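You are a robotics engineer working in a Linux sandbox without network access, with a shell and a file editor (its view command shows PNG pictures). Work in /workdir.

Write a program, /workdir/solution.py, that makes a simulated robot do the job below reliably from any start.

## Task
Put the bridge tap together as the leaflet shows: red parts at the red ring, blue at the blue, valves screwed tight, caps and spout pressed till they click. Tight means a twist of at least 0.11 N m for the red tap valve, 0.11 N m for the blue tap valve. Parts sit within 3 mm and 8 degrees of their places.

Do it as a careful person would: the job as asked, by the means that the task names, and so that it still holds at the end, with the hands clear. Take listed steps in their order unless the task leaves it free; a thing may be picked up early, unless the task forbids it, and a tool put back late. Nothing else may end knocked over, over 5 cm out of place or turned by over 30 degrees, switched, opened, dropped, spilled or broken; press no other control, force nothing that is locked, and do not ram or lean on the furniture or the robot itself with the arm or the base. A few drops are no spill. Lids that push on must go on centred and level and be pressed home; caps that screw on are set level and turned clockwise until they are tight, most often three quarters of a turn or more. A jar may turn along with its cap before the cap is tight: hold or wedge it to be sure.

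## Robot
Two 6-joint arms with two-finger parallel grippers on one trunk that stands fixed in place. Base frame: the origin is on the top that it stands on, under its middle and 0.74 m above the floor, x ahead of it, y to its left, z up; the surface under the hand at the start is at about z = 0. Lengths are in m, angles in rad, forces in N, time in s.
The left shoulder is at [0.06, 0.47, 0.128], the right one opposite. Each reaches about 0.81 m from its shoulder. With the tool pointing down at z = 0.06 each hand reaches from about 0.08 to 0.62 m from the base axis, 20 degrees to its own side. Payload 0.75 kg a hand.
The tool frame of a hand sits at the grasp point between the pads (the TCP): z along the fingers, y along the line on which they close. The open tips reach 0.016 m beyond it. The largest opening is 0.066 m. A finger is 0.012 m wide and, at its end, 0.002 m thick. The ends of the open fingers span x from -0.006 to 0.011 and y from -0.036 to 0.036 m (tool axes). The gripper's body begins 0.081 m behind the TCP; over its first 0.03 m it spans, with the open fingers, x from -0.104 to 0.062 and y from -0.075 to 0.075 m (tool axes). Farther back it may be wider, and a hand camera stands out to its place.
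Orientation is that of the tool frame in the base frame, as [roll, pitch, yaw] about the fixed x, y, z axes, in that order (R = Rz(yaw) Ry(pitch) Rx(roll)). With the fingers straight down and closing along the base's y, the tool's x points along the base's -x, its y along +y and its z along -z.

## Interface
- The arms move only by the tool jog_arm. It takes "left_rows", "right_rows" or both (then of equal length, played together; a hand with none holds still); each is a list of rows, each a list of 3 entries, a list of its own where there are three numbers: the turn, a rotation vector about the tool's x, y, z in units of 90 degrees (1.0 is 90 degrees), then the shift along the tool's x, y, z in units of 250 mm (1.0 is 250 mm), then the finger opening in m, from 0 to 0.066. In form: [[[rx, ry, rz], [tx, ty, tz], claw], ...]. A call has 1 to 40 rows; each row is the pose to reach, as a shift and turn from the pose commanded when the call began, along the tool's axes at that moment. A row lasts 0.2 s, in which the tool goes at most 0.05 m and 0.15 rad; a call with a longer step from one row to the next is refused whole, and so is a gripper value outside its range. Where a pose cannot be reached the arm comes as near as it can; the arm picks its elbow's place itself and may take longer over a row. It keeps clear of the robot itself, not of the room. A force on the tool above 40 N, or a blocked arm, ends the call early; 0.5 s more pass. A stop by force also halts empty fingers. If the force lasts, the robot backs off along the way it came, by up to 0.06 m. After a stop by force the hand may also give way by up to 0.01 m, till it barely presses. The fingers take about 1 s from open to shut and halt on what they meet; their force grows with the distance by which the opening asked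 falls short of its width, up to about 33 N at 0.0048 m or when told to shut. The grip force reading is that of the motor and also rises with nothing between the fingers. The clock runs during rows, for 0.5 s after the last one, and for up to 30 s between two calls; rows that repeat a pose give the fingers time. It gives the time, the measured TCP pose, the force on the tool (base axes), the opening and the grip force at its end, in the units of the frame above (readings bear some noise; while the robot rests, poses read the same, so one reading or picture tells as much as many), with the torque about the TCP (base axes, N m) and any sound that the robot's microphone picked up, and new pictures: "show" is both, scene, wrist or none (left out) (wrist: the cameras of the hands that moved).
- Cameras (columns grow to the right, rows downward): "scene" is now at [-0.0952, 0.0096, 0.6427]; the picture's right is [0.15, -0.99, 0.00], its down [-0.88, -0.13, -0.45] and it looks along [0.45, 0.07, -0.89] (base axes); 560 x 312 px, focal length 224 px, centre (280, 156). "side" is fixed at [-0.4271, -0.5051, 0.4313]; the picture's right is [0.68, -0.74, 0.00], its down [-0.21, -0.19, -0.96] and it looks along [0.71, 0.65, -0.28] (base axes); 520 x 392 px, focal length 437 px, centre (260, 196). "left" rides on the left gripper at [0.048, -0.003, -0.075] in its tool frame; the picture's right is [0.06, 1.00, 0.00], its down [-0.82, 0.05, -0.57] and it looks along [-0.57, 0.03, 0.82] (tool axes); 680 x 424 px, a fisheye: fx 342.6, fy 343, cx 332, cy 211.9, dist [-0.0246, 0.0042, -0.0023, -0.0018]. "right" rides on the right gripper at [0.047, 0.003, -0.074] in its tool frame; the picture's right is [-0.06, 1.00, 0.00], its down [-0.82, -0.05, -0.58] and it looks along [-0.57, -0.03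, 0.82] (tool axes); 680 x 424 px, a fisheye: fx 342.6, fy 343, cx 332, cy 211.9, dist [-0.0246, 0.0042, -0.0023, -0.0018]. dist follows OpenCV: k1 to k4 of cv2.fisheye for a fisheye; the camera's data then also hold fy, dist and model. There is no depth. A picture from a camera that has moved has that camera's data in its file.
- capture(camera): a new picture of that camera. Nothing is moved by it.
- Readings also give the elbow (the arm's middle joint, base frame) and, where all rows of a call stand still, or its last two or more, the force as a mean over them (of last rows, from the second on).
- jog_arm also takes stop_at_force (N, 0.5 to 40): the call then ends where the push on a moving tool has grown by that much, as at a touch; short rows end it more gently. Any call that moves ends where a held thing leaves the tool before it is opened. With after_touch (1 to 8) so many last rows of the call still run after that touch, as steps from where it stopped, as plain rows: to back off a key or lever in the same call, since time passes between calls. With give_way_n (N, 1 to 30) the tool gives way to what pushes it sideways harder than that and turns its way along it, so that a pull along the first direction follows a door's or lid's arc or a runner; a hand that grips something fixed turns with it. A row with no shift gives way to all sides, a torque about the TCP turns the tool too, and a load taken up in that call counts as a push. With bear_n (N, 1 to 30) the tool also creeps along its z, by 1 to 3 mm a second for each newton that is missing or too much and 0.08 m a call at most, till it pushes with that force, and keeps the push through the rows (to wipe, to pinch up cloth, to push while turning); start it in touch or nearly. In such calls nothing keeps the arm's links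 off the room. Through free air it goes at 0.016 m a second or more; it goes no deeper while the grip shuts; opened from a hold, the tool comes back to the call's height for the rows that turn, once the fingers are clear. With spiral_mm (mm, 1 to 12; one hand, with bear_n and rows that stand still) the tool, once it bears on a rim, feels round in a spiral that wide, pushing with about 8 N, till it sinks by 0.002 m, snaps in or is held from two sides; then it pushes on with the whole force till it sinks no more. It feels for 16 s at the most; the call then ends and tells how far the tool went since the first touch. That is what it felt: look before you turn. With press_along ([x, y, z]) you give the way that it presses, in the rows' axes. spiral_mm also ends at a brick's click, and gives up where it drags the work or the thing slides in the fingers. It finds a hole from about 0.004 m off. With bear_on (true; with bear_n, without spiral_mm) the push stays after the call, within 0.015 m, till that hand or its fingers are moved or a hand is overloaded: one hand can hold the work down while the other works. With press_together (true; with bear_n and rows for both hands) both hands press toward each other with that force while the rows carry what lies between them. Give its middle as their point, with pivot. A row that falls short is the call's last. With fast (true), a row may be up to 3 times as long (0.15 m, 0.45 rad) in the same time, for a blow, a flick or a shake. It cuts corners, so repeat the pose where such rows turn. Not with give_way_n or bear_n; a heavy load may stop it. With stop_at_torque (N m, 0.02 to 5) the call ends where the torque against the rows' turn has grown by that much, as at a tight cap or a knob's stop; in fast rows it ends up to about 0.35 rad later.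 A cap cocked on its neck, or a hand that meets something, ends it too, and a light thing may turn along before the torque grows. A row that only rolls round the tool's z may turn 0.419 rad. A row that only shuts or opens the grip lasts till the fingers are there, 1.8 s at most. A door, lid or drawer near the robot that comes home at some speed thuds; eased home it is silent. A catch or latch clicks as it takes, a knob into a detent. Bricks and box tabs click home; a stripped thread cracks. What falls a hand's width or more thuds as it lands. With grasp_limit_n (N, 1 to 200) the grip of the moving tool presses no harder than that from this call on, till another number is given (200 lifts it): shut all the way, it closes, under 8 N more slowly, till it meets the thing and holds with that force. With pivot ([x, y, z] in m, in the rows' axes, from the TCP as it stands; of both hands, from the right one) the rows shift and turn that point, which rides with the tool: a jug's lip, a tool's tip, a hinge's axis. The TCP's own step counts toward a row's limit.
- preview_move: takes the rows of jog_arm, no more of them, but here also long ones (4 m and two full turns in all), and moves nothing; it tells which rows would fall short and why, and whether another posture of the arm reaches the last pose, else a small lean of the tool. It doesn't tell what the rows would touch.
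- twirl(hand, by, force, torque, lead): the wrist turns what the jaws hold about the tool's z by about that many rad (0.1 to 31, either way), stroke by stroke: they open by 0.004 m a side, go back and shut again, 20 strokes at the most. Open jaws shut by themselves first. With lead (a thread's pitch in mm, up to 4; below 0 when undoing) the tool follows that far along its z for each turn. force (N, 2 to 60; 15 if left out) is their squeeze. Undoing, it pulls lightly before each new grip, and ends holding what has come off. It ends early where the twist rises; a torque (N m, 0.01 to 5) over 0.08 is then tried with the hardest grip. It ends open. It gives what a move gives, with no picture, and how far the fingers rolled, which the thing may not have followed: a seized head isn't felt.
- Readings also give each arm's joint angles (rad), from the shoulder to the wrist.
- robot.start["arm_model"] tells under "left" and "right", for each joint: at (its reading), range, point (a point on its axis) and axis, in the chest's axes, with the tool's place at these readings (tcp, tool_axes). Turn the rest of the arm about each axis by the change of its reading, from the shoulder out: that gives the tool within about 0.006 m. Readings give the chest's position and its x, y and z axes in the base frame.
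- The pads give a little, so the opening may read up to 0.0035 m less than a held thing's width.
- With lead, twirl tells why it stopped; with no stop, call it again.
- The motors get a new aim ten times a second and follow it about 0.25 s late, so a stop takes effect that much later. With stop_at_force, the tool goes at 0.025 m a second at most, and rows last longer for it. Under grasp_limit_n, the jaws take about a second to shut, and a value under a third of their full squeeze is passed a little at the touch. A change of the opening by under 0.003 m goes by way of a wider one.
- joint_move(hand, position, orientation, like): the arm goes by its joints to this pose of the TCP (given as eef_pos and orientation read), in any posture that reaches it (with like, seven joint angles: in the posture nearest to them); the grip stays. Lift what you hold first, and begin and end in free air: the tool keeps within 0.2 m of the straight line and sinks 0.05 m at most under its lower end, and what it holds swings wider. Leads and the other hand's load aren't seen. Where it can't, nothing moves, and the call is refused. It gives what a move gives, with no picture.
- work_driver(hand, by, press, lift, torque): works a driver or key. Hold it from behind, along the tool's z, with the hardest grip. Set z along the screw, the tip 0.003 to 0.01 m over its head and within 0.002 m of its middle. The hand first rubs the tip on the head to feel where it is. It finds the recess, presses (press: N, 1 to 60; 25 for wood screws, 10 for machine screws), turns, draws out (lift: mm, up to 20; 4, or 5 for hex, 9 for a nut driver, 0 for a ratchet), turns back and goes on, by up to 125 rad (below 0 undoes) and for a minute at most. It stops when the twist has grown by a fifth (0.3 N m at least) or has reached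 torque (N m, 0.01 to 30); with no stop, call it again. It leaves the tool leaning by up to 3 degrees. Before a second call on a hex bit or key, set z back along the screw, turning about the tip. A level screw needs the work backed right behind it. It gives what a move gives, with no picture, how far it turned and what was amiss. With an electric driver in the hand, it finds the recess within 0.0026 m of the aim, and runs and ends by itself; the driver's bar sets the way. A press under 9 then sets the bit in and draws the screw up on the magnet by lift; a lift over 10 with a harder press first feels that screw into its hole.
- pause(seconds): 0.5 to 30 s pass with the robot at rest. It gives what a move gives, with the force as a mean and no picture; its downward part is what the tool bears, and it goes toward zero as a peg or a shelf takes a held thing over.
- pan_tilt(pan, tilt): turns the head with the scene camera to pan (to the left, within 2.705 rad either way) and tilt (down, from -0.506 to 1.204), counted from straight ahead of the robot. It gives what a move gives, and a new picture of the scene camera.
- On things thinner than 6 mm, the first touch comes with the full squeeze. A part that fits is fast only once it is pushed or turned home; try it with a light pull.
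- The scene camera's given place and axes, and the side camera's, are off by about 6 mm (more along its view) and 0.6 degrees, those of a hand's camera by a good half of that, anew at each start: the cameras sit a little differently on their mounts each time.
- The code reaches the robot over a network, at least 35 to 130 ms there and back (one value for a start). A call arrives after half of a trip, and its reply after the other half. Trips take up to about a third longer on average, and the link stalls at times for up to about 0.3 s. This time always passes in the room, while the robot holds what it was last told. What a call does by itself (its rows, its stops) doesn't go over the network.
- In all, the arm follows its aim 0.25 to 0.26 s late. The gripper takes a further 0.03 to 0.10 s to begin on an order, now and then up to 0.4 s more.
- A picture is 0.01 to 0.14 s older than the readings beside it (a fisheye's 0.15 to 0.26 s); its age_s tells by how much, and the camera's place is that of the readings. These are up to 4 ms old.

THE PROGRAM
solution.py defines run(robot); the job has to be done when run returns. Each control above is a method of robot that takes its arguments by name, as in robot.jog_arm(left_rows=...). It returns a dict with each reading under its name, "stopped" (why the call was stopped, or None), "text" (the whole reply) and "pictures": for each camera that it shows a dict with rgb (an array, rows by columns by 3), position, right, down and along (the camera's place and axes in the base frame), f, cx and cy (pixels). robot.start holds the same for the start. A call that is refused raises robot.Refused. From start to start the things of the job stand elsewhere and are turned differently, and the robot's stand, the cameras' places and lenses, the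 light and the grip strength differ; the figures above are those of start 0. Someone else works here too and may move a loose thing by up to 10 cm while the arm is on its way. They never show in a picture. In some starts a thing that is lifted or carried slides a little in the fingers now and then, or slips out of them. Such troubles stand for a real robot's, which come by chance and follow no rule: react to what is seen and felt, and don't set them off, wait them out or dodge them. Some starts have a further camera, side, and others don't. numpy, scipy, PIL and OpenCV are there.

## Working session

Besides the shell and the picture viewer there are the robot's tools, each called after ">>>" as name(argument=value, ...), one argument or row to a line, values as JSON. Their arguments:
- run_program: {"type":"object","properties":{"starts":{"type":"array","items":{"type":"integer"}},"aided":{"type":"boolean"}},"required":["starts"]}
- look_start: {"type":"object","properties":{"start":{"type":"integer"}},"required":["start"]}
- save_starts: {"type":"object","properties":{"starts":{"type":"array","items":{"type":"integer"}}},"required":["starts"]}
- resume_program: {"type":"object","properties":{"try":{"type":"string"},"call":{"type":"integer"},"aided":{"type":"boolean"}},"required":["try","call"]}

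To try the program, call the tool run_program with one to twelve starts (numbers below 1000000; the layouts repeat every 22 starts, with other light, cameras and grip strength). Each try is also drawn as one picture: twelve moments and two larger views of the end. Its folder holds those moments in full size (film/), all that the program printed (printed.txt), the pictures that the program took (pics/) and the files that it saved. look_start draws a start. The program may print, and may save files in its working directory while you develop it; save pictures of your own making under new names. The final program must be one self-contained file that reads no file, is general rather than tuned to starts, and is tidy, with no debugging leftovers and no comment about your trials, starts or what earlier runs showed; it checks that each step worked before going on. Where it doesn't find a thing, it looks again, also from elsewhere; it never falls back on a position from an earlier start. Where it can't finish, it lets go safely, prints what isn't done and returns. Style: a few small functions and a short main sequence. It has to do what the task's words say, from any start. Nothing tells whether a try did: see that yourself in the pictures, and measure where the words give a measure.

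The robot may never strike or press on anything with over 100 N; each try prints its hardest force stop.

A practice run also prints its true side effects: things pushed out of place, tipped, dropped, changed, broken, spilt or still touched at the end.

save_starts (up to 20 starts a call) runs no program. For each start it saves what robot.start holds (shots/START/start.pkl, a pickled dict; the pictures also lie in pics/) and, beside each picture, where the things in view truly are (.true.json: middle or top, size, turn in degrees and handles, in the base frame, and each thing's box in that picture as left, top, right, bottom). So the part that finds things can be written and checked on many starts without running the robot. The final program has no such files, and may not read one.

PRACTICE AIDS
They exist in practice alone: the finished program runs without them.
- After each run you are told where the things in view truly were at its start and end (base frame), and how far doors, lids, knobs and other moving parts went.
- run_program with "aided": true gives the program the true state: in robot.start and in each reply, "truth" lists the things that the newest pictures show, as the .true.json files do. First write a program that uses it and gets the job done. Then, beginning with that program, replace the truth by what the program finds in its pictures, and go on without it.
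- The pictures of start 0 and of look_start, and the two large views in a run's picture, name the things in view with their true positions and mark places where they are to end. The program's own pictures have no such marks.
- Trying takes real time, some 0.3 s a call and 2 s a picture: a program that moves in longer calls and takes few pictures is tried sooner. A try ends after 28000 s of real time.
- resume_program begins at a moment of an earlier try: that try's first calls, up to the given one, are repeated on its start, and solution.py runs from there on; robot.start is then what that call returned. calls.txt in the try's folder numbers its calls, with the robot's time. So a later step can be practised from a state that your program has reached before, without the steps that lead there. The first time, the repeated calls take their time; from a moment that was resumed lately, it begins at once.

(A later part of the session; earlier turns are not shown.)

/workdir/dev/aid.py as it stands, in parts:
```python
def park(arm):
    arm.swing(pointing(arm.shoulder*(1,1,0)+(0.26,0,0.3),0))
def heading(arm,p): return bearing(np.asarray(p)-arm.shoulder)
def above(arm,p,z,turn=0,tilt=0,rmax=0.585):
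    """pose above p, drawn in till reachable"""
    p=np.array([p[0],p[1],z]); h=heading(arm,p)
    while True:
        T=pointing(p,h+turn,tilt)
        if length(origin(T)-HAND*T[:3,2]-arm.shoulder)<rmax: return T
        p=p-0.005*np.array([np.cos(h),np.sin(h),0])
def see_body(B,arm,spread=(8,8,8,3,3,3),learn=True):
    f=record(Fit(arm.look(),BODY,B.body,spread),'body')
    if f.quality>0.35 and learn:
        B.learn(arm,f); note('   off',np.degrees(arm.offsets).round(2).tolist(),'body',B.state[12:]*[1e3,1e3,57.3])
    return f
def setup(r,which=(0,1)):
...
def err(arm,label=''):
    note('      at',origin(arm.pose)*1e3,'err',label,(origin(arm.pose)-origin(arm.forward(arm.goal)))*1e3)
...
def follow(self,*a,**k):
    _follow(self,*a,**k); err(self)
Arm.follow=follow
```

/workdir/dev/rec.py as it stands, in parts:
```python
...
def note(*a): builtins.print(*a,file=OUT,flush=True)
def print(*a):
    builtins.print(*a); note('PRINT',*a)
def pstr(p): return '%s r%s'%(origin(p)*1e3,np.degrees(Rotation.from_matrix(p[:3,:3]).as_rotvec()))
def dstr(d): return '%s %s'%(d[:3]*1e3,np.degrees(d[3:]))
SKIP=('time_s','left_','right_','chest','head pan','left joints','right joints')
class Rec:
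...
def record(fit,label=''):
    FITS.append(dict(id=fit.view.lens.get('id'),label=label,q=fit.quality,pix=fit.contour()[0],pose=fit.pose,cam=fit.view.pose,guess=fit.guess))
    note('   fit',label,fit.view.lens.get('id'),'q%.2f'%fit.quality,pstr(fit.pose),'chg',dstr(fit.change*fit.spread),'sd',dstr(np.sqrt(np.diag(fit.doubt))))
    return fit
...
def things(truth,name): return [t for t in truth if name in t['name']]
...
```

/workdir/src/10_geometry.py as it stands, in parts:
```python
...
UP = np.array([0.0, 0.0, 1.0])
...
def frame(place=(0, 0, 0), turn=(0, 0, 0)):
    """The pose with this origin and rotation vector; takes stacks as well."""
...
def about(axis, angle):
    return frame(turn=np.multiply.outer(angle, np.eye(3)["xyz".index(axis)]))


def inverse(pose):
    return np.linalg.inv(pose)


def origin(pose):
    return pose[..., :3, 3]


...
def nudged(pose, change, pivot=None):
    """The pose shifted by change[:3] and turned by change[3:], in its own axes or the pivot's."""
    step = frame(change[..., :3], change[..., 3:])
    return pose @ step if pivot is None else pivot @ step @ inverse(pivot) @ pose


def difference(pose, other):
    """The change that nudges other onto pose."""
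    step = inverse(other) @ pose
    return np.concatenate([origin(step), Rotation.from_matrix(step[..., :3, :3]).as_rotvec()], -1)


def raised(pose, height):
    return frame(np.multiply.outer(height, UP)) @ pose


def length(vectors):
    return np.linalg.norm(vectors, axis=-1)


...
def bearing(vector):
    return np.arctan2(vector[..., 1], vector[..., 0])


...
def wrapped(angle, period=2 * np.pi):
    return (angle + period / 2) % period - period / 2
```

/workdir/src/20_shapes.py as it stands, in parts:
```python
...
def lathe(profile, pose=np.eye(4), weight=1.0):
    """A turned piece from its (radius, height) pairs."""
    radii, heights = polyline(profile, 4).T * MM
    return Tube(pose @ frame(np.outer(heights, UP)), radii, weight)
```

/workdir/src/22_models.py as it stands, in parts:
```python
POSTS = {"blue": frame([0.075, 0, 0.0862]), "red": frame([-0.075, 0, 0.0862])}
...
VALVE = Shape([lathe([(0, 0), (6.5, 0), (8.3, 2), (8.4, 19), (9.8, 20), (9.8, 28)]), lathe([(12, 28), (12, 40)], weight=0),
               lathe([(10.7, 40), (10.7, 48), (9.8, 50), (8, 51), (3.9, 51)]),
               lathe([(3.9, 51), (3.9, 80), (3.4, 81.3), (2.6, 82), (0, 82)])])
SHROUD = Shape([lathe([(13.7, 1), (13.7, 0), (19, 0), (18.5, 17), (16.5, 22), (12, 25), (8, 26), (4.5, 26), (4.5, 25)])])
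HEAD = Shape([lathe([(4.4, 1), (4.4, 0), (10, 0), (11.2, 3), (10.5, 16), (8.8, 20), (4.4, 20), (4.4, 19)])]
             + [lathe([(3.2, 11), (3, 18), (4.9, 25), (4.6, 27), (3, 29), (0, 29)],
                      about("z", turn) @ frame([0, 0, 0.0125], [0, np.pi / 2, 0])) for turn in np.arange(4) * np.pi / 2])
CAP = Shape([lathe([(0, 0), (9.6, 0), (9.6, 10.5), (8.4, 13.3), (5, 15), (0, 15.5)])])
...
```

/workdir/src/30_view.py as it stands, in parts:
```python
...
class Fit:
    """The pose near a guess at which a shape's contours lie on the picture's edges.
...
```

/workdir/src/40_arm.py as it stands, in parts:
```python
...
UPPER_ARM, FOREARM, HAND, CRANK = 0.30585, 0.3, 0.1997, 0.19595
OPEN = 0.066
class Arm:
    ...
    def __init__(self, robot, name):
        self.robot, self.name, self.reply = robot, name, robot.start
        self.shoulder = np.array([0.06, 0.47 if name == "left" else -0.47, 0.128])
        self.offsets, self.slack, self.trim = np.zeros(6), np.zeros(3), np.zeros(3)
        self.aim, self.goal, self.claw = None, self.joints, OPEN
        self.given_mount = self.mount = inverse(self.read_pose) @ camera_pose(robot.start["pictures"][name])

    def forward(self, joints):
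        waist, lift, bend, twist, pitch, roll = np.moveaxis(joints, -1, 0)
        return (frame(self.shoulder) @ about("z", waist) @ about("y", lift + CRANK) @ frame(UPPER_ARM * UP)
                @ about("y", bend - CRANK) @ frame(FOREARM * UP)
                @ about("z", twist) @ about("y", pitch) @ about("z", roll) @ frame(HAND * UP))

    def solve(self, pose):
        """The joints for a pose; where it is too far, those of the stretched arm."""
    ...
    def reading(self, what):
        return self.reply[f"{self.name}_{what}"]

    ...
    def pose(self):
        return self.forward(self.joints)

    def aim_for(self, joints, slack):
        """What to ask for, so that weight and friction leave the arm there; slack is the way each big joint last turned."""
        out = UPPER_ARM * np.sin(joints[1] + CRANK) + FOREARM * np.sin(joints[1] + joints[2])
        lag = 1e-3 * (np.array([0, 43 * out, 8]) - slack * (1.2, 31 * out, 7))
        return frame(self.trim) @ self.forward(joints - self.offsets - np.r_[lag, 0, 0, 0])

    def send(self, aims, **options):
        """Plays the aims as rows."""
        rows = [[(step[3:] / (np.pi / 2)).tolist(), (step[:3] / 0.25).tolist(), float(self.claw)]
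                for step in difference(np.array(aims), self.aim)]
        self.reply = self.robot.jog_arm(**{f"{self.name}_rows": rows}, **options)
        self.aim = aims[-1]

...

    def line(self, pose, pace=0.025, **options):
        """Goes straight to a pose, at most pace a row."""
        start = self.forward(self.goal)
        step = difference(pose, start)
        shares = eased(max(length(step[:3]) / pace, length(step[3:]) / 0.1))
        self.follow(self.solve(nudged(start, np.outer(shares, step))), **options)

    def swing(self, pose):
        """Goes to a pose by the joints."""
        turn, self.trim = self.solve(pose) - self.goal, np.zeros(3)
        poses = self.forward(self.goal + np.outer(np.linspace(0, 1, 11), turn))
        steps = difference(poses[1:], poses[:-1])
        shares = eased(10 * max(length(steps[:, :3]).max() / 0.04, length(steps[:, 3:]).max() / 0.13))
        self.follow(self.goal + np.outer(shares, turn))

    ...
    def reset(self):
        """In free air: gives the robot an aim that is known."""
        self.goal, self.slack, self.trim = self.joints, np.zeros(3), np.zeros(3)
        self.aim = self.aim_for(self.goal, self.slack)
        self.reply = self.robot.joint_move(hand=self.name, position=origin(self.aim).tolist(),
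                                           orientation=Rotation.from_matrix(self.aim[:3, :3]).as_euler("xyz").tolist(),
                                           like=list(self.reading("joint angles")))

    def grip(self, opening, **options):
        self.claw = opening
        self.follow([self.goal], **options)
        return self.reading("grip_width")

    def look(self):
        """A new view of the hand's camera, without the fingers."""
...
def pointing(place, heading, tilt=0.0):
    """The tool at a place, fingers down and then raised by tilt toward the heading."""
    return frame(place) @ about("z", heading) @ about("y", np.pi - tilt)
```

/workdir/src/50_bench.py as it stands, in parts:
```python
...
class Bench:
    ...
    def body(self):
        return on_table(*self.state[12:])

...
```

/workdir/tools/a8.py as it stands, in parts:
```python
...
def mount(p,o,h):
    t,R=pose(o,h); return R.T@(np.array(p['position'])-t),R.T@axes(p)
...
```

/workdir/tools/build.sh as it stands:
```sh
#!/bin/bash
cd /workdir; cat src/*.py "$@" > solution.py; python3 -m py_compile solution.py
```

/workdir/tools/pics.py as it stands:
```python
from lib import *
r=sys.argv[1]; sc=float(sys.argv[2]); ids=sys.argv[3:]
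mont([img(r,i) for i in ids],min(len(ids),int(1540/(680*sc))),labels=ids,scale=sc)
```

```bash
cd /workdir && python3 - <<'E'
s=open('src/40_arm.py').read()
a=s.index("    def send("); b=s.index("    def line(")
s=s[:a]+'''    def take_stock(self, reply):
        """After a call that has ended where the robot chose: tells its aim from the motors' force."""
        self.reply = reply
        self.goal, self.trim = self.joints, np.zeros(3)
        wrists = origin(self.forward(self.goal + 1e-3 * np.eye(4, 6)) @ frame(-HAND * UP))
        give = (3, 5.1, 3.7) * ((wrists[:3] - wrists[3]) @ self.reading("force"))
        self.aim = self.aim_for(self.goal - np.r_[give, 0, 0, 0], np.zeros(3))
        self.slack, self.sure = np.zeros(3), False

    def follow(self, path, **options):
        """Goes through joint values. Tells whether nothing stopped it."""
        aims = [self.aim]
        for joints in path:
            self.slack = np.clip(self.slack + (joints - self.goal)[:3] / 0.002, -1, 1)
            self.goal = joints
            step = difference(self.aim_for(joints, self.slack), aims[-1])
            count = int(max(length(step[:3]) / 0.047, length(step[3:]) / 0.145)) + 1
            aims.extend(nudged(aims[-1], np.outer(np.arange(1, count + 1) / count, step)))
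        for first in range(0, len(aims) - 1, 40):
            rows = [[(step[3:] / (np.pi / 2)).tolist(), (step[:3] / 0.25).tolist(), float(self.claw)]
                    for step in difference(np.array(aims[first + 1:first + 41]), aims[first])]
            self.reply = self.robot.jog_arm(**{f"{self.name}_rows": rows}, **options)
            stopped = self.reply["stopped"] or "reach" in self.reply["text"]
            if stopped or "bear_n" in options:
                self.take_stock(self.reply)
                return not stopped
        self.aim = aims[-1]
        return True

'''+s[b:]
s=s.replace("        self.follow(self.solve(nudged","        return self.follow(self.solve(nudged")
s=s.replace("        self.aim = self.aim_for(self.goal, self.slack)\n","        self.aim, self.sure = self.aim_for(self.goal, self.slack), True\n")
s=s.replace("self.aim, self.goal, self.claw = None, self.joints, OPEN","self.aim, self.sure, self.goal, self.claw = self.read_pose, False, self.joints, OPEN")
open('src/40_arm.py','w').write(s)
s=open('src/22_models.py').read()
s=s.replace("lathe([(10.7, 40), (10.7, 48)","lathe([(11, 40), (10.7, 40), (10.7, 48)").replace("(3.9, 51), (3.9, 80), (3.4, 81.3), (2.6, 82)","(4, 51), (4, 80), (3.6, 81.3), (2.8, 82)")
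open('src/22_models.py','w').write(s)
s=open('dev/rec.py').read()
s=s.replace("SKIP=('time_s',","SKIP=('stops so far','time_s',")
open('dev/rec.py','w').write(s)
E
cat > dev/mech.py <<'E'

def tr(r,name): note('   truth',[(t['centre'],t['yaw'],t['tilt'],t['foot_top_z']) for t in things(r.truth,name)+things(r.truth,'body')])
def pick(r,B,A,name,S,z,k=0,tilt=0,h=None):
    t=things(B.truth,name)[k]; c=np.array([*t['centre'][:2],t['foot_top_z'][0]]); note('==',t)
    if h is None: h=heading(A,c)
    if 'head' in name: h+=wrapped(np.radians(t['yaw']+45)-h,np.pi/2)
    P=frame(c,(h-np.pi/4*('head' in name))*UP); g=pointing(z*UP,np.pi/4*('head' in name),tilt)@frame([-0.0025,0,-0.012])
    A.swing(above(A,c,0.22)); A.reset()
    A.swing(raised(P@g,0.06))
    P=record(Fit(A.look(),S,P,(4,4,2,1,1,3*(S is HEAD))),name).pose
    A.line(raised(P@g,0.03)); A.line(P@g)
    A.grip(0)
    A.line(raised(P@g,0.12))
    f=record(Fit(A.look(),S,A.pose@inverse(g),(2,2,2,2,2,2*(S is HEAD)),pivot=A.pose),'held '+name); tr(r,name)
    return A.mount@inverse(f.view.pose)@f.pose
def target(A,body,seat,held,turn=0):
    T=body@seat; tool=T@inverse(held); h=heading(A,origin(T))+turn
    return T@about('z',h-(bearing(tool[:3,1])-np.pi/2))@inverse(held)
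def spiral(A,n=10,mm=4,**k):
    A.follow([A.goal]*2,bear_n=n,spiral_mm=mm,press_along=(A.pose[:3,:3].T@-UP).tolist(),**k)
def valve(r,B,A,col):
    name=col+' tap valve'; held=pick(r,B,A,name,VALVE,0.037)
    seat=POSTS[col]@frame(-0.028*UP)
    G=target(A,B.body,seat,held); A.swing(above(A,origin(A.pose),0.22)); A.swing(above(A,origin(G),0.2)); A.line(raised(G,0.04))
    G=target(A,see_body(B,A,(4,4,4,1,1,1),False).pose,seat,held); note('seated tool',pstr(G))
    A.line(raised(G,0.032)); A.line(raised(G,0.015),0.005); A.look(); tr(r,name)
    A.line(raised(G,0.002),0.004); A.look(); tr(r,name)
    A.take_stock(r.twirl(hand=A.name,by=31,force=20,torque=0.2,lead=1.8)); err(A); A.claw=A.reading('grip_width'); A.look(); tr(r,name)
    A.take_stock(r.twirl(hand=A.name,by=10,force=20,torque=0.2,lead=1.8)); err(A); A.claw=A.reading('grip_width'); A.look(); tr(r,name)
    A.grip(0.05); A.line(raised(A.pose,0.07)); A.look(); tr(r,name)
E
cat > dev/e8.py <<'E'

def main(r):
    B=setup(r,(0,)); L,R=B.arms
    valve(r,B,L,'blue')
E
cat > tools/o.sh <<'E'
#!/bin/bash
# o.sh START FROM [TO]
d=$(ls -d /workdir/runs/*_start$1 | tail -1); sed -n "/${2:-.}/,${3:-\$}p" $d/out.txt | python3 -c "
import sys,re
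t=sys.stdin.read()
t=re.sub(r' \[[-0-9. ]*\] (F .*)\n +at',r' \1 at',t); t=re.sub(r'\n +truth',' truth',t); t=re.sub(r' +',' ',t); t=t.replace('jog_a ','').replace('[ ','[').replace(', ',',')
t=re.sub(r' #\d+ capture \S+ *\n(?= fit)','',t); t=re.sub(r' sd \[[^]]*\] \[[^]]*\]','',t)
print(t)" | cut -c1-${W:-420}
E
chmod +x tools/o.sh; tools/build.sh dev/rec.py dev/aid.py dev/mech.py dev/e8.py
```

```text
(no output)
```

>>> run_program(
  starts=[0],
  aided=true,
)

```text
start 0: the program ran to its end; ended at 167 s after 44 calls; force stops 0; side effects: none; picture: runs/010_start0/film.png
truly, at the start (base frame, m): bridge tap body middle [0.146, 0.053, 0.047], turned -87.0 degrees; valve shroud middle [0.224, 0.405, 0.022], turned -171.0 degrees; cross head middle [0.395, 0.165, 0.01], turned -121.0 degrees; valve shroud middle [0.309, 0.101, 0.013], turned 78.0 degrees; cross head middle [0.239, 0.546, 0.01], turned 67.0 degrees; red tap valve middle [0.463, 0.338, 0.05], turned 130.0 degrees; red index cap middle [0.273, -0.093, 0.008], turned 113.0 degrees; blue tap valve middle [0.324, 0.258, 0.05], turned 72.0 degrees; blue index cap middle [0.346, -0.204, 0.017], turned 106.0 degrees; swan neck spout middle [0.325, -0.292, 0.102], turned -87.0 degrees; bridge tap parts board middle [0.325, 0.375, 0.021], turned -90.0 degrees; bridge tap parts board middle [0.281, -0.254, 0.05], turned -87.0 degrees; bridge tap leaflet middle [0.607, 0.0, 0.133], turned -90.0 degrees
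truly, at the end (base frame, m): bridge tap body middle [0.146, 0.053, 0.047], turned -87.0 degrees; valve shroud middle [0.224, 0.405, 0.022], turned -171.0 degrees; cross head middle [0.395, 0.165, 0.01], turned -121.0 degrees; valve shroud middle [0.309, 0.101, 0.013], turned 78.0 degrees; cross head middle [0.239, 0.546, 0.01], turned 67.0 degrees; red tap valve middle [0.463, 0.338, 0.05], turned 130.0 degrees; red index cap middle [0.273, -0.093, 0.008], turned 113.0 degrees; blue tap valve middle [0.15, -0.022, 0.102], turned -81.0 degrees; blue index cap middle [0.346, -0.204, 0.017], turned 106.0 degrees; swan neck spout middle [0.325, -0.292, 0.102], turned -87.0 degrees; bridge tap parts board middle [0.281, -0.254, 0.05], turned -87.0 degrees; brown spares box left lid wing middle [0.439, -0.609, 0.002], turned to 0.0 degrees (shut 90.0, open 0.0); brown spares box tuck flap middle [0.56, -0.518, 0.002], turned to -0.0 degrees (shut 90.0, open 0.0); brown spares box left back ear middle [0.425, -0.708, 0.002], turned to 0.0 degrees (shut 90.0, open 0.0); brown spares box lid middle [0.56, -0.611, 0.002], turned to -0.0 degrees (shut 90.0, open 0.0); blue hinge carton middle [0.23, -0.78, 0.01], turned 86.0 degrees
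truly, parts that move: brown spares box left lid wing turns from 90 (shut) to 0 (open) degrees: 0 at the start, 0 to 0 on the way, 0 at the end; brown spares box tuck flap turns from 90 (shut) to 0 (open) degrees: -0 at the start, -0 to -0 on the way, -0 at the end; brown spares box left back ear turns from 90 (shut) to 0 (open) degrees: 0 at the start, 0 to 0 on the way, 0 at the end; brown spares box lid turns from 90 (shut) to 0 (open) degrees: -0 at the start, -0 to -0 on the way, -0 at the end
```

```bash
cd /workdir && W=900 tools/o.sh 0 ==; python3 tools/pics.py 0 0.75 L8 L9 L10 L11 L12 L13
```

```text
== {'name': 'blue tap valve','centre': [0.324,0.258,0.05],'size': [0.022,0.025,0.082],'yaw': 72.0,'tilt': 0,'foot_top_z': [0.009,0.091]}
 #20 t38 l 11 F [8.3,-7.2,3.6] Tz 0.01 w65.9 0.0 at [322.4 256.9 220.9] err [-1.6 -1.1 0.9]
 #21 t39 joint l 0 [314.6 246.4 218.8] F [2.1,-1.5,0.6] Tz -0.02 w65.9 0.1 
 #22 t40 l 6 F [1.1,-1.1,4.1] Tz -0.06 w65.9 0.0 at [326.7 257.4 117.9] err [0.8 1. -0.1]
 fit blue tap valve L6 q0.67 [327.2 264.4 8.2] r[-0.2 0.7 -38.8] chg [-1.5 7.1 -0.8] [-0.4 0.6 0. ]
 #24 t42 l 5 F [0.8,-0.4,3.8] Tz -0.05 w65.9 0.1 at [330.2 262.9 86.9] err [0.4 0.1 -0.2]
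 #25 t44 l 5 F [1.2,-1.0,4.8] Tz 0.02 w65.9 0.1 at [330. 264.1 58. ] err [0.3 1.3 0.9]
 #26 t45 l 1 F [-1.0,0.0,3.9] Tz -0.04 w23.8 32.7 at [330.3 264.4 57. ] err [0.5 1.6 -0.1]
 #27 t48 l 8 F [1.3,-1.1,-6.7] Tz 0.07 w23.8 32.7 at [330.6 263.9 177.4] err [0.9 1.1 0.2]
 fit held blue tap valve L7 q0.62 [329.5 265.5 128.8] r[0.5 2. -38.6] chg [-2.4 0.7 -0.4] [-0. 1.8 0. ] truth [([0.327,0.258,0.17],72.0,1,[0.129,0.211]),([0.146,0.053,0.047],-87.0,0,[0.0,0.094])]
 #29 t50 l 5 F [1.1,-0.9,-6.0] Tz 0.03 w23.8 33.6 at [331.3 263.5 220.9] err [0.6 -0.4 0.9]
 #30 t53 l 13 F [-2.2,15.6,-5.2] Tz -0.04 w23.8 32.8 at [159.1 -17.7 198.5] err [2.2 0. -1.5]
 #31 t54 l 6 F [4.8,-19.0,1.9] Tz 0.02 w23.8 33.0 at [158.7 -16.9 146.6] err [1.8 0.7 -0.1]
 fit body L8 q0.48 [152.3 57.9 0.9] r[0.1 0.2 -86. ] chg [-1.1 0.3 0.9] [-0. 0.2 0.1]
seated tool [157.2 -17. 107.4] r[113.3 138.3 -1.7]
 #33 t56 l 4 F [2.6,-11.7,2.1] Tz -0.05 w23.8 32.8 at [158.1 -15.5 137.8] err [0.9 1.5 -1.6]
 #34 t58 l 7 F [1.0,-5.1,4.8] Tz -0.03 w23.8 32.8 at [157.7 -17.4 122.1] err [0.5 -0.5 -0.3]
 #35 capture ['L9'] truth [([0.15,-0.019,0.116],32.0,2,[0.074,0.157]),([0.146,0.053,0.047],-87.0,0,[0.0,0.094])]
 #36 t60 l 7 F [1.4,-4.4,7.6] Tz -0.06 w21.1 33.0 at [157.3 -18.2 110.1] err [0.1 -1.3 0.6]
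 #37 capture ['L10'] truth [([0.15,-0.022,0.104],8.0,0,[0.064,0.145]),([0.146,0.053,0.047],-87.0,0,[0.0,0.094])]
 #38 t97 twirl l 0 {'by': 31,'force': 20,'torque': 0.2,'lead': 1.8} F [-0.4,4.9,0.2] Tz 0.06 w24.4 18.6 ['fingers rolled: 3.037','strokes: 5','stopped: the arm has no room for the strokes'] at [155.5 -16.6 113.7] err [0. 0. 0.]
 #39 capture ['L11'] truth [([0.15,-0.022,0.103],-166.0,0,[0.063,0.144]),([0.146,0.053,0.047],-87.0,0,[0.0,0.094])]
 #40 t164 twirl l 0 {'by': 10,'force': 20,'torque': 0.2,'lead': 1.8} F [1.9,-8.5,2.4] Tz 0.0 w58.2 0.1 ['fingers rolled: 5.009','strokes: 6'] at [157.3 -18.2 114.9] err [0. 0. 0.]
 #41 capture ['L12'] truth [([0.15,-0.022,0.102],-81.0,0,[0.061,0.143]),([0.146,0.053,0.047],-87.0,0,[0.0,0.094])]
 #42 t164 l 1 F [-0.7,2.2,-0.6] Tz -0.02 w50.3 0.2 at [157.3 -18.1 114.9] err [0. 0.1 -0. ]
 #43 t166 l 6 F [-3.9,14.4,-5.5] Tz 0.02 w50.3 0.2 at [157.1 -19.4 185.4] err [-0.2 -1.3 0.4]
 #44 capture ['L13'] truth [([0.15,-0.022,0.102],-81.0,0,[0.061,0.143]),([0.146,0.053,0.047],-87.0,0,[0.0,0.094])]
cpu 2.341594031
```

View /workdir/v/a.png

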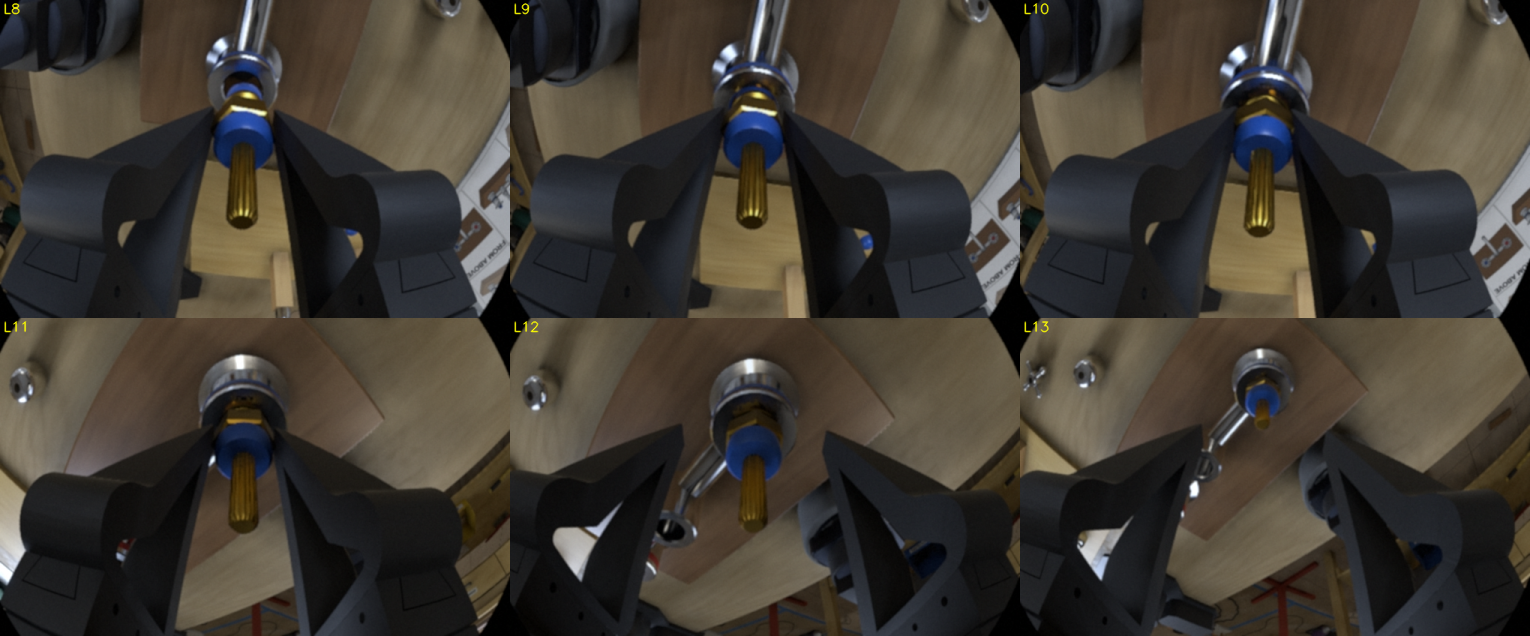

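```bash
cd /workdir && python3 - <<'E'
s=open('dev/mech.py').read()
a=s.index("    A.take_stock(r.twirl")
s=s[:a]+'''    return origin(G@held)
def strokes(r,B,A,c,name,fine=False):
    h=heading(A,c); z=0.055
    for k in range(12):
        A.grip(0.036); A.line(pointing(c+z*UP,h)) if k==0 else None
        A.swing(pointing(c+z*UP,h+np.pi/2)); A.grip(0)
        q=A.goal.copy()
        ok=A.follow(q+np.outer(np.linspace(0,np.pi,24)[1:],np.eye(6)[5]),stop_at_torque=0.15); A.look(); tr(r,name); z-=0.0008
        if not ok: break
    if fine:
        q=A.goal.copy()
        for k in range(14):
            q=q+0.08*np.eye(6)[5]; A.follow([q]); A.look(); tr(r,name); note('lag',(q-A.joints)[5]*1e3)
    A.grip(0.05); A.line(raised(A.pose,0.07)); A.look(); tr(r,name)
'''
open('dev/mech.py','w').write(s)
E
cat > dev/e8.py <<'E'

def main(r):
    B=setup(r,(0,)); L,R=B.arms
    strokes(r,B,L,valve(r,B,L,'blue'),'blue tap',True)
E
tools/build.sh dev/rec.py dev/aid.py dev/mech.py dev/e8.py
```

```text
(no output)
```

>>> run_program(
  starts=[0],
  aided=true,
)

```text
start 0: the program ran to its end; ended at 91 s after 74 calls; force stops 0; side effects: none; picture: runs/011_start0/film.png
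truly, at the start (base frame, m): bridge tap body middle [0.146, 0.053, 0.047], turned -87.0 degrees; valve shroud middle [0.224, 0.405, 0.022], turned -171.0 degrees; cross head middle [0.395, 0.165, 0.01], turned -121.0 degrees; valve shroud middle [0.309, 0.101, 0.013], turned 78.0 degrees; cross head middle [0.239, 0.546, 0.01], turned 67.0 degrees; red tap valve middle [0.463, 0.338, 0.05], turned 130.0 degrees; red index cap middle [0.273, -0.093, 0.008], turned 113.0 degrees; blue tap valve middle [0.324, 0.258, 0.05], turned 72.0 degrees; blue index cap middle [0.346, -0.204, 0.017], turned 106.0 degrees; swan neck spout middle [0.325, -0.292, 0.102], turned -87.0 degrees; bridge tap parts board middle [0.325, 0.375, 0.021], turned -90.0 degrees; bridge tap parts board middle [0.281, -0.254, 0.05], turned -87.0 degrees; bridge tap leaflet middle [0.607, 0.0, 0.133], turned -90.0 degrees
truly, at the end (base frame, m): bridge tap body middle [0.146, 0.053, 0.047], turned -87.0 degrees; valve shroud middle [0.224, 0.405, 0.022], turned -171.0 degrees; cross head middle [0.395, 0.165, 0.01], turned -121.0 degrees; valve shroud middle [0.309, 0.101, 0.013], turned 78.0 degrees; cross head middle [0.239, 0.546, 0.01], turned 67.0 degrees; red tap valve middle [0.463, 0.338, 0.05], turned 130.0 degrees; red index cap middle [0.273, -0.093, 0.008], turned 113.0 degrees; blue tap valve middle [0.15, -0.022, 0.103], turned 127.0 degrees; blue index cap middle [0.346, -0.204, 0.017], turned 106.0 degrees; swan neck spout middle [0.325, -0.292, 0.102], turned -87.0 degrees; bridge tap parts board middle [0.281, -0.254, 0.05], turned -87.0 degrees; brown spares box left lid wing middle [0.439, -0.609, 0.002], turned to 0.0 degrees (shut 90.0, open 0.0); brown spares box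 tuck flap middle [0.56, -0.518, 0.002], turned to -0.0 degrees (shut 90.0, open 0.0); brown spares box left back ear middle [0.425, -0.708, 0.002], turned to 0.0 degrees (shut 90.0, open 0.0); brown spares box lid middle [0.56, -0.611, 0.002], turned to -0.0 degrees (shut 90.0, open 0.0); blue hinge carton middle [0.23, -0.78, 0.01], turned 86.0 degrees
truly, parts that move: brown spares box left lid wing turns from 90 (shut) to 0 (open) degrees: 0 at the start, 0 to 0 on the way, 0 at the end; brown spares box tuck flap turns from 90 (shut) to 0 (open) degrees: -0 at the start, -0 to -0 on the way, -0 at the end; brown spares box left back ear turns from 90 (shut) to 0 (open) degrees: 0 at the start, 0 to 0 on the way, 0 at the end; brown spares box lid turns from 90 (shut) to 0 (open) degrees: -0 at the start, -0 to -0 on the way, -0 at the end
```

```bash
cd /workdir && W=600 tools/o.sh 0 '#36' | sed 's/,(\[0.146,0.053,0.047\],-87.0,0,\[0.0,0.094\])//' | grep -v "w3[56]"
```

```text
 #36 t60 l 7 F [2.1,-9.8,9.5] Tz -0.13 w21.0 33.2 at [157.1 -17.6 109.9] err [0. -0.4 1. ]
 #37 capture ['L10'] truth [([0.15,-0.022,0.104],11.0,0,[0.064,0.145])]
 #41 t68 l 1 F [-2.5,9.6,0.1] Tz -0.02 w24.1 33.1 at [157.5 -18.7 113.7] err [0.1 -1.5 0. ]
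 #42 t73 l 23 {'stop_at_torque': 0.15} F [-2.2,8.1,-0.1] Tz 0.03 w24.1 33.2 at [156.7 -18.8 112.6] err [-0.6 -1.7 -1. ]
 #43 capture ['L11'] truth [([0.15,-0.022,0.103],-169.0,0,[0.063,0.144])]
 #44 t74 l 1 F [-1.5,4.8,1.8] Tz 0.01 w24.1 33.3 at [156.7 -18.8 112.6] err [-0.7 -1.7 -1.1]
 #45 capture ['L12'] truth [([0.15,-0.022,0.103],-173.0,0,[0.063,0.144])]
lag 7.088123682493341
 #46 t75 l 1 F [-0.9,3.2,2.0] Tz 0.01 w24.1 33.1 at [156.7 -18.7 112.6] err [-0.7 -1.6 -1. ]
 #47 capture ['L13'] truth [([0.15,-0.022,0.103],-178.0,0,[0.063,0.144])]
lag 7.5695589556505904
 #48 t76 l 1 F [-1.0,3.7,2.8] Tz 0.01 w24.1 32.9 at [156.7 -18.7 112.6] err [-0.6 -1.6 -1.1]
 #49 capture ['L14'] truth [([0.15,-0.022,0.103],178.0,0,[0.063,0.144])]
lag 6.595367867880286
 #50 t77 l 1 F [-3.1,10.1,-0.3] Tz 0.06 w24.1 33.2 at [156.7 -18.7 112.5] err [-0.7 -1.6 -1.2]
 #51 capture ['L15'] truth [([0.15,-0.022,0.103],173.0,0,[0.063,0.144])]
lag 4.461835439860007
 #52 t78 l 1 F [-2.0,6.9,0.4] Tz 0.02 w24.1 33.0 at [156.7 -18.7 112.5] err [-0.6 -1.6 -1.2]
 #53 capture ['L16'] truth [([0.15,-0.022,0.103],169.0,0,[0.063,0.144])]
lag 4.987154466396193
 #54 t79 l 1 F [-2.7,9.2,-0.3] Tz 0.01 w24.1 32.9 at [156.7 -18.6 112.5] err [-0.6 -1.5 -1.2]
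 #55 capture ['L17'] truth [([0.15,-0.022,0.103],164.0,0,[0.062,0.144])]
lag 7.744593705065306
 #56 t80 l 1 F [-3.0,12.3,1.1] Tz 0.08 w24.1 33.7 at [156.7 -18.7 112.5] err [-0.6 -1.6 -1.1]
 #57 capture ['L18'] truth [([0.15,-0.022,0.103],159.0,0,[0.062,0.144])]
lag 6.617372132879495
 #58 t81 l 1 F [-0.9,3.9,1.2] Tz 0.01 w24.1 32.8 at [156.7 -18.6 112.5] err [-0.6 -1.5 -1.2]
 #59 capture ['L19'] truth [([0.15,-0.022,0.103],155.0,0,[0.062,0.144])]
lag 4.375024946850381
 #60 t82 l 1 F [1.3,-6.9,4.8] Tz -0.01 w24.1 33.0 at [156.7 -18.6 112.4] err [-0.6 -1.5 -1.2]
 #61 capture ['L20'] truth [([0.15,-0.022,0.103],150.0,0,[0.062,0.144])]
lag 9.714686190077426
 #62 t83 l 1 F [2.2,-7.0,6.0] Tz 0.02 w24.1 33.2 at [156.7 -18.6 112.4] err [-0.6 -1.5 -1.2]
 #63 capture ['L21'] truth [([0.15,-0.022,0.103],146.0,0,[0.062,0.144])]
lag 7.574694370059198
 #64 t84 l 1 F [1.6,-8.4,6.4] Tz 0.0 w24.1 33.1 at [156.8 -18.6 112.4] err [-0.5 -1.5 -1.2]
 #65 capture ['L22'] truth [([0.15,-0.022,0.103],141.0,0,[0.062,0.144])]
lag 7.881375066630003
 #66 t85 l 1 F [-2.0,6.8,-0.6] Tz 0.1 w24.1 32.6 at [156.8 -18.5 112.4] err [-0.5 -1.4 -1.2]
 #67 capture ['L23'] truth [([0.15,-0.022,0.103],137.0,0,[0.062,0.144])]
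lag 6.286956810571898
 #68 t86 l 1 F [1.7,-8.5,5.5] Tz -0.02 w24.1 33.0 at [156.8 -18.6 112.3] err [-0.5 -1.5 -1.3]
 #69 capture ['L24'] truth [([0.15,-0.022,0.103],132.0,0,[0.062,0.144])]
lag 3.5886417750745636
 #70 t87 l 1 F [-1.1,3.4,0.6] Tz 0.05 w24.1 33.3 at [156.8 -18.5 112.3] err [-0.5 -1.4 -1.3]
 #71 capture ['L25'] truth [([0.15,-0.022,0.103],127.0,0,[0.062,0.144])]
lag 5.805620734588679
 #72 t89 l 1 F [1.6,-2.9,1.9] Tz -0.01 w50.1 0.0 at [158. -18.4 112.5] err [0.6 -1.2 -1.2]
 #73 t90 l 6 F [-3.7,16.2,-6.2] Tz 0.0 w50.1 0.0 at [158.1 -19.3 182.2] err [0.1 -0.9 -0.3]
 #74 capture ['L26'] truth [([0.15,-0.022,0.103],127.0,0,[0.062,0.144])]
cpu 3.245035197
```

```bash
cd /workdir && sed -i 's/    _follow(self,\*a,\*\*k); err(self)/    ok=_follow(self,*a,**k); err(self); return ok/' dev/aid.py && tools/build.sh dev/rec.py dev/aid.py dev/mech.py dev/e8.py
```

```text
(no output)
```

>>> run_program(
  starts=[0],
  aided=true,
)

```text
start 0: the program ran to its end; ended at 166 s after 99 calls; force stops 0; side effects: none; picture: runs/012_start0/film.png
truly, at the start (base frame, m): bridge tap body middle [0.146, 0.053, 0.047], turned -87.0 degrees; valve shroud middle [0.224, 0.405, 0.022], turned -171.0 degrees; cross head middle [0.395, 0.165, 0.01], turned -121.0 degrees; valve shroud middle [0.309, 0.101, 0.013], turned 78.0 degrees; cross head middle [0.239, 0.546, 0.01], turned 67.0 degrees; red tap valve middle [0.463, 0.338, 0.05], turned 130.0 degrees; red index cap middle [0.273, -0.093, 0.008], turned 113.0 degrees; blue tap valve middle [0.324, 0.258, 0.05], turned 72.0 degrees; blue index cap middle [0.346, -0.204, 0.017], turned 106.0 degrees; swan neck spout middle [0.325, -0.292, 0.102], turned -87.0 degrees; bridge tap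 parts board middle [0.325, 0.375, 0.021], turned -90.0 degrees; bridge tap parts board middle [0.281, -0.254, 0.05], turned -87.0 degrees; bridge tap leaflet middle [0.607, 0.0, 0.133], turned -90.0 degrees
truly, at the end (base frame, m): bridge tap body middle [0.144, 0.056, 0.047], turned -88.0 degrees; valve shroud middle [0.224, 0.405, 0.022], turned -171.0 degrees; cross head middle [0.395, 0.165, 0.01], turned -121.0 degrees; valve shroud middle [0.309, 0.101, 0.013], turned 78.0 degrees; cross head middle [0.239, 0.546, 0.01], turned 67.0 degrees; red tap valve middle [0.463, 0.338, 0.05], turned 130.0 degrees; red index cap middle [0.273, -0.093, 0.008], turned 113.0 degrees; blue tap valve middle [0.147, -0.019, 0.099], turned 11.0 degrees; blue index cap middle [0.346, -0.204, 0.017], turned 106.0 degrees; swan neck spout middle [0.325, -0.292, 0.102], turned -87.0 degrees; bridge tap parts board middle [0.281, -0.254, 0.05], turned -87.0 degrees; brown spares box left lid wing middle [0.439, -0.609, 0.002], turned to 0.0 degrees (shut 90.0, open 0.0); brown spares box tuck flap middle [0.56, -0.518, 0.002], turned to -0.0 degrees (shut 90.0, open 0.0); brown spares box left back ear middle [0.425, -0.708, 0.002], turned to 0.0 degrees (shut 90.0, open 0.0); brown spares box lid middle [0.56, -0.611, 0.002], turned to -0.0 degrees (shut 90.0, open 0.0); blue hinge carton middle [0.23, -0.78, 0.01], turned 86.0 degrees
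truly, parts that move: brown spares box left lid wing turns from 90 (shut) to 0 (open) degrees: 0 at the start, 0 to 0 on the way, 0 at the end; brown spares box tuck flap turns from 90 (shut) to 0 (open) degrees: -0 at the start, -0 to -0 on the way, -0 at the end; brown spares box left back ear turns from 90 (shut) to 0 (open) degrees: 0 at the start, 0 to 0 on the way, 0 at the end; brown spares box lid turns from 90 (shut) to 0 (open) degrees: -0 at the start, -0 to -0 on the way, -0 at the end
```

```bash
cd /workdir && W=600 tools/o.sh 0 '#36' | sed 's/,(\[0.146,0.053,0.047\],-87.0,0,\[0.0,0.094\])//; s/ at \[.*//' | grep -v "w3[56]" | tr '\n' ' ' | sed 's/#[0-9]* capture ..L[0-9]*.. truth//g; s/ #/\n#/g'
```

```text
#36 t60 l 7 F [0.5,-3.0,4.8] Tz -0.02 w21.1 33.0   [([0.15,-0.022,0.104],12.0,0,[0.064,0.145])] 
#41 t68 l 1 F [-0.6,3.6,2.2] Tz 0.01 w24.1 32.4 
#42 t73 l 23 {'stop_at_torque': 0.15} F [2.6,-9.0,6.6] Tz -0.02 w24.1 32.9   [([0.15,-0.022,0.103],-168.0,0,[0.063,0.144])] 
#46 t82 l 1 F [1.6,-5.7,1.9] Tz -0.03 w24.1 32.8 
#47 t87 l 23 {'stop_at_torque': 0.15} F [-2.4,6.1,-0.3] Tz 0.01 w24.1 33.0   [([0.15,-0.022,0.102],12.0,0,[0.062,0.143])] 
#51 t95 l 1 F [-1.8,5.5,-0.8] Tz 0.0 w24.1 33.0 
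#52 t100 l 23 {'stop_at_torque': 0.15} F [-1.0,-1.6,0.3] Tz 0.08 w23.9 33.1   [([0.149,-0.021,0.102],-165.0,0,[0.061,0.142]),([0.146,0.054,0.047],-87.0,0,[0.0,0.094])] 
#56 t109 l 1 F [1.3,-11.6,0.9] Tz -0.03 w23.9 32.9 
#57 t117 l 23 {'stop_at_torque': 0.15} F [0.0,-7.6,-0.3] Tz 0.16 w23.9 33.2   [([0.149,-0.02,0.101],18.0,0,[0.06,0.141]),([0.146,0.054,0.047],-87.0,0,[0.0,0.094])] 
#61 t126 l 1 F [0.5,-2.9,-0.2] Tz -0.05 w23.8 33.3 
#62 t132 l 23 {'stop_at_torque': 0.15} F [2.0,-10.3,2.7] Tz -0.01 w21.3 32.8   [([0.149,-0.02,0.1],-143.0,0,[0.059,0.141]),([0.145,0.055,0.047],-87.0,0,[0.0,0.094])] 
#66 t141 l 1 F [1.5,-8.2,2.6] Tz -0.05 w21.1 32.7 
#67 t148 l 23 {'stop_at_torque': 0.15} F [0.0,1.5,-0.1] Tz -0.11 w21.0 33.0 ['stopped in row 23 (left hand): the torque grew by the amount asked; the commanded pose is now the measured one']   [([0.149,-0.02,0.099],48.0,0,[0.058,0.14]),([0.145,0.055,0.047],-87.0,0,[0.0,0.094])] 
#69 t149 l 1 F [0.3,0.6,-0.2] Tz 0.18 w21.0 32.7   [([0.149,-0.02,0.099],45.0,0,[0.058,0.14]),([0.145,0.055,0.047],-87.0,0,[0.0,0.094])] lag 38.98589371492767 
#71 t150 l 1 F [1.4,-11.9,5.6] Tz 0.27 w21.0 32.6   [([0.149,-0.02,0.099],41.0,0,[0.058,0.14]),([0.145,0.055,0.047],-87.0,0,[0.0,0.094])] lag 47.2643251114111 
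#73 t151 l 1 F [0.9,-7.3,0.4] Tz 0.29 w21.0 32.8   [([0.149,-0.02,0.099],36.0,0,[0.058,0.14]),([0.145,0.055,0.047],-87.0,0,[0.0,0.094])] lag 46.559807917216474 
#75 t152 l 1 F [1.3,-10.4,5.6] Tz 0.34 w21.0 32.2   [([0.149,-0.02,0.099],32.0,0,[0.058,0.14]),([0.145,0.055,0.047],-87.0,0,[0.0,0.094])] lag 52.00807637238092 
#77 t153 l 1 F [-1.8,0.4,0.8] Tz 0.29 w21.0 32.6   [([0.149,-0.02,0.099],28.0,0,[0.058,0.14]),([0.145,0.055,0.047],-87.0,0,[0.0,0.094])] lag 52.09568873631598 
#79 t154 l 1 F [1.7,-9.4,4.2] Tz 0.28 w21.0 32.4   [([0.149,-0.02,0.099],23.0,0,[0.058,0.14]),([0.145,0.055,0.047],-87.0,0,[0.0,0.094])] lag 52.63157290197129 
#81 t155 l 1 F [-2.1,3.5,-1.0] Tz 0.33 w21.0 33.0   [([0.149,-0.02,0.099],19.0,0,[0.058,0.14]),([0.145,0.055,0.047],-87.0,0,[0.0,0.094])] lag 58.02844443128574 
#83 t156 l 1 F [-0.8,2.8,0.5] Tz 0.34 w21.0 33.4   [([0.149,-0.02,0.099],14.0,0,[0.058,0.14]),([0.145,0.055,0.047],-87.0,0,[0.0,0.094])] lag 56.64683744055754 
#85 t157 l 1 F [-1.9,3.6,-0.4] Tz 0.46 w21.0 33.0   [([0.149,-0.02,0.099],11.0,0,[0.058,0.14]),([0.145,0.055,0.047],-87.0,0,[0.0,0.094])] lag 71.01873585577279 
#87 t158 l 1 F [-0.4,-7.5,0.3] Tz 0.69 w21.3 33.3   [([0.149,-0.02,0.099],11.0,0,[0.058,0.14]),([0.145,0.055,0.047],-87.0,0,[0.0,0.094])] lag 95.41487186800435 
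#89 t160 l 1 F [1.3,-6.8,1.3] Tz 0.53 w22.0 33.0   [([0.149,-0.02,0.099],11.0,0,[0.058,0.14]),([0.145,0.055,0.047],-87.0,0,[0.0,0.094])] lag 80.36625598913272 
#91 t160 l 1 F [-1.8,-0.7,0.4] Tz 0.61 w22.4 33.2   [([0.149,-0.02,0.099],11.0,0,[0.058,0.14]),([0.145,0.055,0.047],-87.0,0,[0.0,0.094])] lag 87.36739929131599 
#93 t162 l 1 F [-0.8,-1.4,-0.3] Tz 0.68 w22.7 33.0   [([0.149,-0.02,0.099],11.0,0,[0.058,0.14]),([0.145,0.055,0.047],-87.0,0,[0.0,0.094])] lag 95.92764039985502 
#95 t162 l 1 F [-0.9,1.3,-0.6] Tz 0.42 w22.5 32.9   [([0.147,-0.019,0.099],11.0,0,[0.058,0.14]),([0.144,0.056,0.047],-88.0,0,[0.0,0.094])] lag 64.62656532311107 
#97 t164 l 1 F [0.7,-3.5,0.0] Tz 0.01 w49.6 0.0 
#98 t166 l 6 F [-1.5,3.0,-5.1] Tz 0.02 w49.6 0.2   [([0.147,-0.019,0.099],11.0,0,[0.058,0.14]),([0.144,0.056,0.047],-88.0,0,[0.0,0.094])] cpu 3.7654350400000003  
```

```bash
cd /workdir && python3 - <<'E'
s=open('dev/mech.py').read()
a=s.index("def strokes")
s=s[:a]+'''def strokes(r,B,A,c,name):
    h=heading(A,c); z=0.055; A.grip(0.036); A.line(pointing(c+z*UP,h))
    for k in range(14):
        A.claw=0.036; A.follow([A.goal]*2); A.swing(pointing(c+z*UP,h+np.pi/3)); A.grip(0)
        ok=A.follow(A.goal+np.outer(np.linspace(0,2*np.pi/3,17)[1:],np.eye(6)[5]),stop_at_torque=0.15); z-=0.0006
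        if not ok and not A.follow(A.goal+np.outer(np.linspace(0,1,31)[1:],np.eye(6)[5]),stop_at_torque=0.3): break
    A.grip(0.05); A.line(raised(A.pose,0.07)); A.look(); tr(r,name)
def mount(r,B,A,name,S,zg,col,zs,enter,off,k=0,n=10):
    held=pick(r,B,A,name,S,zg,k)
    seat=POSTS[col]@frame(zs*UP); clear=0.054-zs
    G=target(A,B.body,seat,held); A.swing(above(A,origin(A.pose),0.22)); A.swing(above(A,origin(G),0.21)); A.line(raised(G,clear+0.015))
    G=target(A,see_body(B,A,(4,4,4,1,1,1),False).pose,seat,held); note('seated tool',pstr(G))
    G=frame(off)@G
    A.line(raised(G,enter+0.005),0.008); A.look(); tr(r,name)
    A.line(raised(G,enter-0.004),0.003); A.look(); tr(r,name)
    spiral(A,n); A.look(); tr(r,name)
    A.follow([A.goal]*8,bear_n=n+10); A.look(); tr(r,name)
    A.grip(A.reading('grip_width')+0.015); A.line(raised(A.pose,0.05)); A.look(); tr(r,name)
    A.swing(above(A,origin(A.pose),0.24))
'''
open('dev/mech.py','w').write(s)
E
cat > dev/e8.py <<'E'

def main(r):
    B=setup(r,(1,0)); L,R=B.arms
    strokes(r,B,L,valve(r,B,L,'blue'),'blue tap')
    mount(r,B,L,'shroud',SHROUD,0.012,'blue',0,0.030,[0.002,0,0])
    mount(r,B,L,'head',HEAD,0.012,'blue',0.026,0.028,[0,0.002,0])
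    park(L)
    mount(r,B,R,'blue index',CAP,0.009,'blue',0.046,0.008,[0.0015,0.0015,0],n=15)
E
tools/build.sh dev/rec.py dev/aid.py dev/mech.py dev/e8.py
```

```text
(no output)
```

>>> run_program(
  starts=[0],
  aided=true,
)

```text
start 0: the program ran to its end; ended at 356 s after 166 calls; force stops 0; side effects: none; picture: runs/013_start0/film.png
truly, at the start (base frame, m): bridge tap body middle [0.146, 0.053, 0.047], turned -87.0 degrees; valve shroud middle [0.224, 0.405, 0.022], turned -171.0 degrees; cross head middle [0.395, 0.165, 0.01], turned -121.0 degrees; valve shroud middle [0.309, 0.101, 0.013], turned 78.0 degrees; cross head middle [0.239, 0.546, 0.01], turned 67.0 degrees; red tap valve middle [0.463, 0.338, 0.05], turned 130.0 degrees; red index cap middle [0.273, -0.093, 0.008], turned 113.0 degrees; blue tap valve middle [0.324, 0.258, 0.05], turned 72.0 degrees; blue index cap middle [0.346, -0.204, 0.017], turned 106.0 degrees; swan neck spout middle [0.325, -0.292, 0.102], turned -87.0 degrees; bridge tap parts board middle [0.325, 0.375, 0.021], turned -90.0 degrees; bridge tap parts board middle [0.281, -0.254, 0.05], turned -87.0 degrees; bridge tap leaflet middle [0.607, 0.0, 0.133], turned -90.0 degrees
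truly, at the end (base frame, m): bridge tap body middle [0.146, 0.053, 0.047], turned -87.0 degrees; valve shroud middle [0.287, 0.335, 0.022], turned -169.0 degrees; cross head middle [0.403, 0.161, 0.01], turned -120.0 degrees; valve shroud middle [0.309, 0.101, 0.013], turned 78.0 degrees; cross head middle [0.239, 0.546, 0.01], turned 67.0 degrees; red tap valve middle [0.463, 0.338, 0.05], turned 130.0 degrees; red index cap middle [0.273, -0.093, 0.008], turned 113.0 degrees; blue tap valve middle [0.15, -0.022, 0.099], turned 24.0 degrees; blue index cap middle [0.192, -0.042, 0.048], turned 146.0 degrees; swan neck spout middle [0.325, -0.292, 0.102], turned -87.0 degrees; bridge tap parts board middle [0.325, 0.375, 0.021], turned -90.0 degrees; bridge tap parts board middle [0.281, -0.254, 0.05], turned -87.0 degrees; bridge tap leaflet middle [0.607, 0.0, 0.133], turned -90.0 degrees
truly, parts that move: brown spares box left lid wing turns from 90 (shut) to 0 (open) degrees: 0 at the start, 0 to 0 on the way, 0 at the end; brown spares box tuck flap turns from 90 (shut) to 0 (open) degrees: -0 at the start, -0 to -0 on the way, -0 at the end; brown spares box left back ear turns from 90 (shut) to 0 (open) degrees: 0 at the start, 0 to 0 on the way, 0 at the end; brown spares box lid turns from 90 (shut) to 0 (open) degrees: -0 at the start, -0 to -0 on the way, -0 at the end
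```

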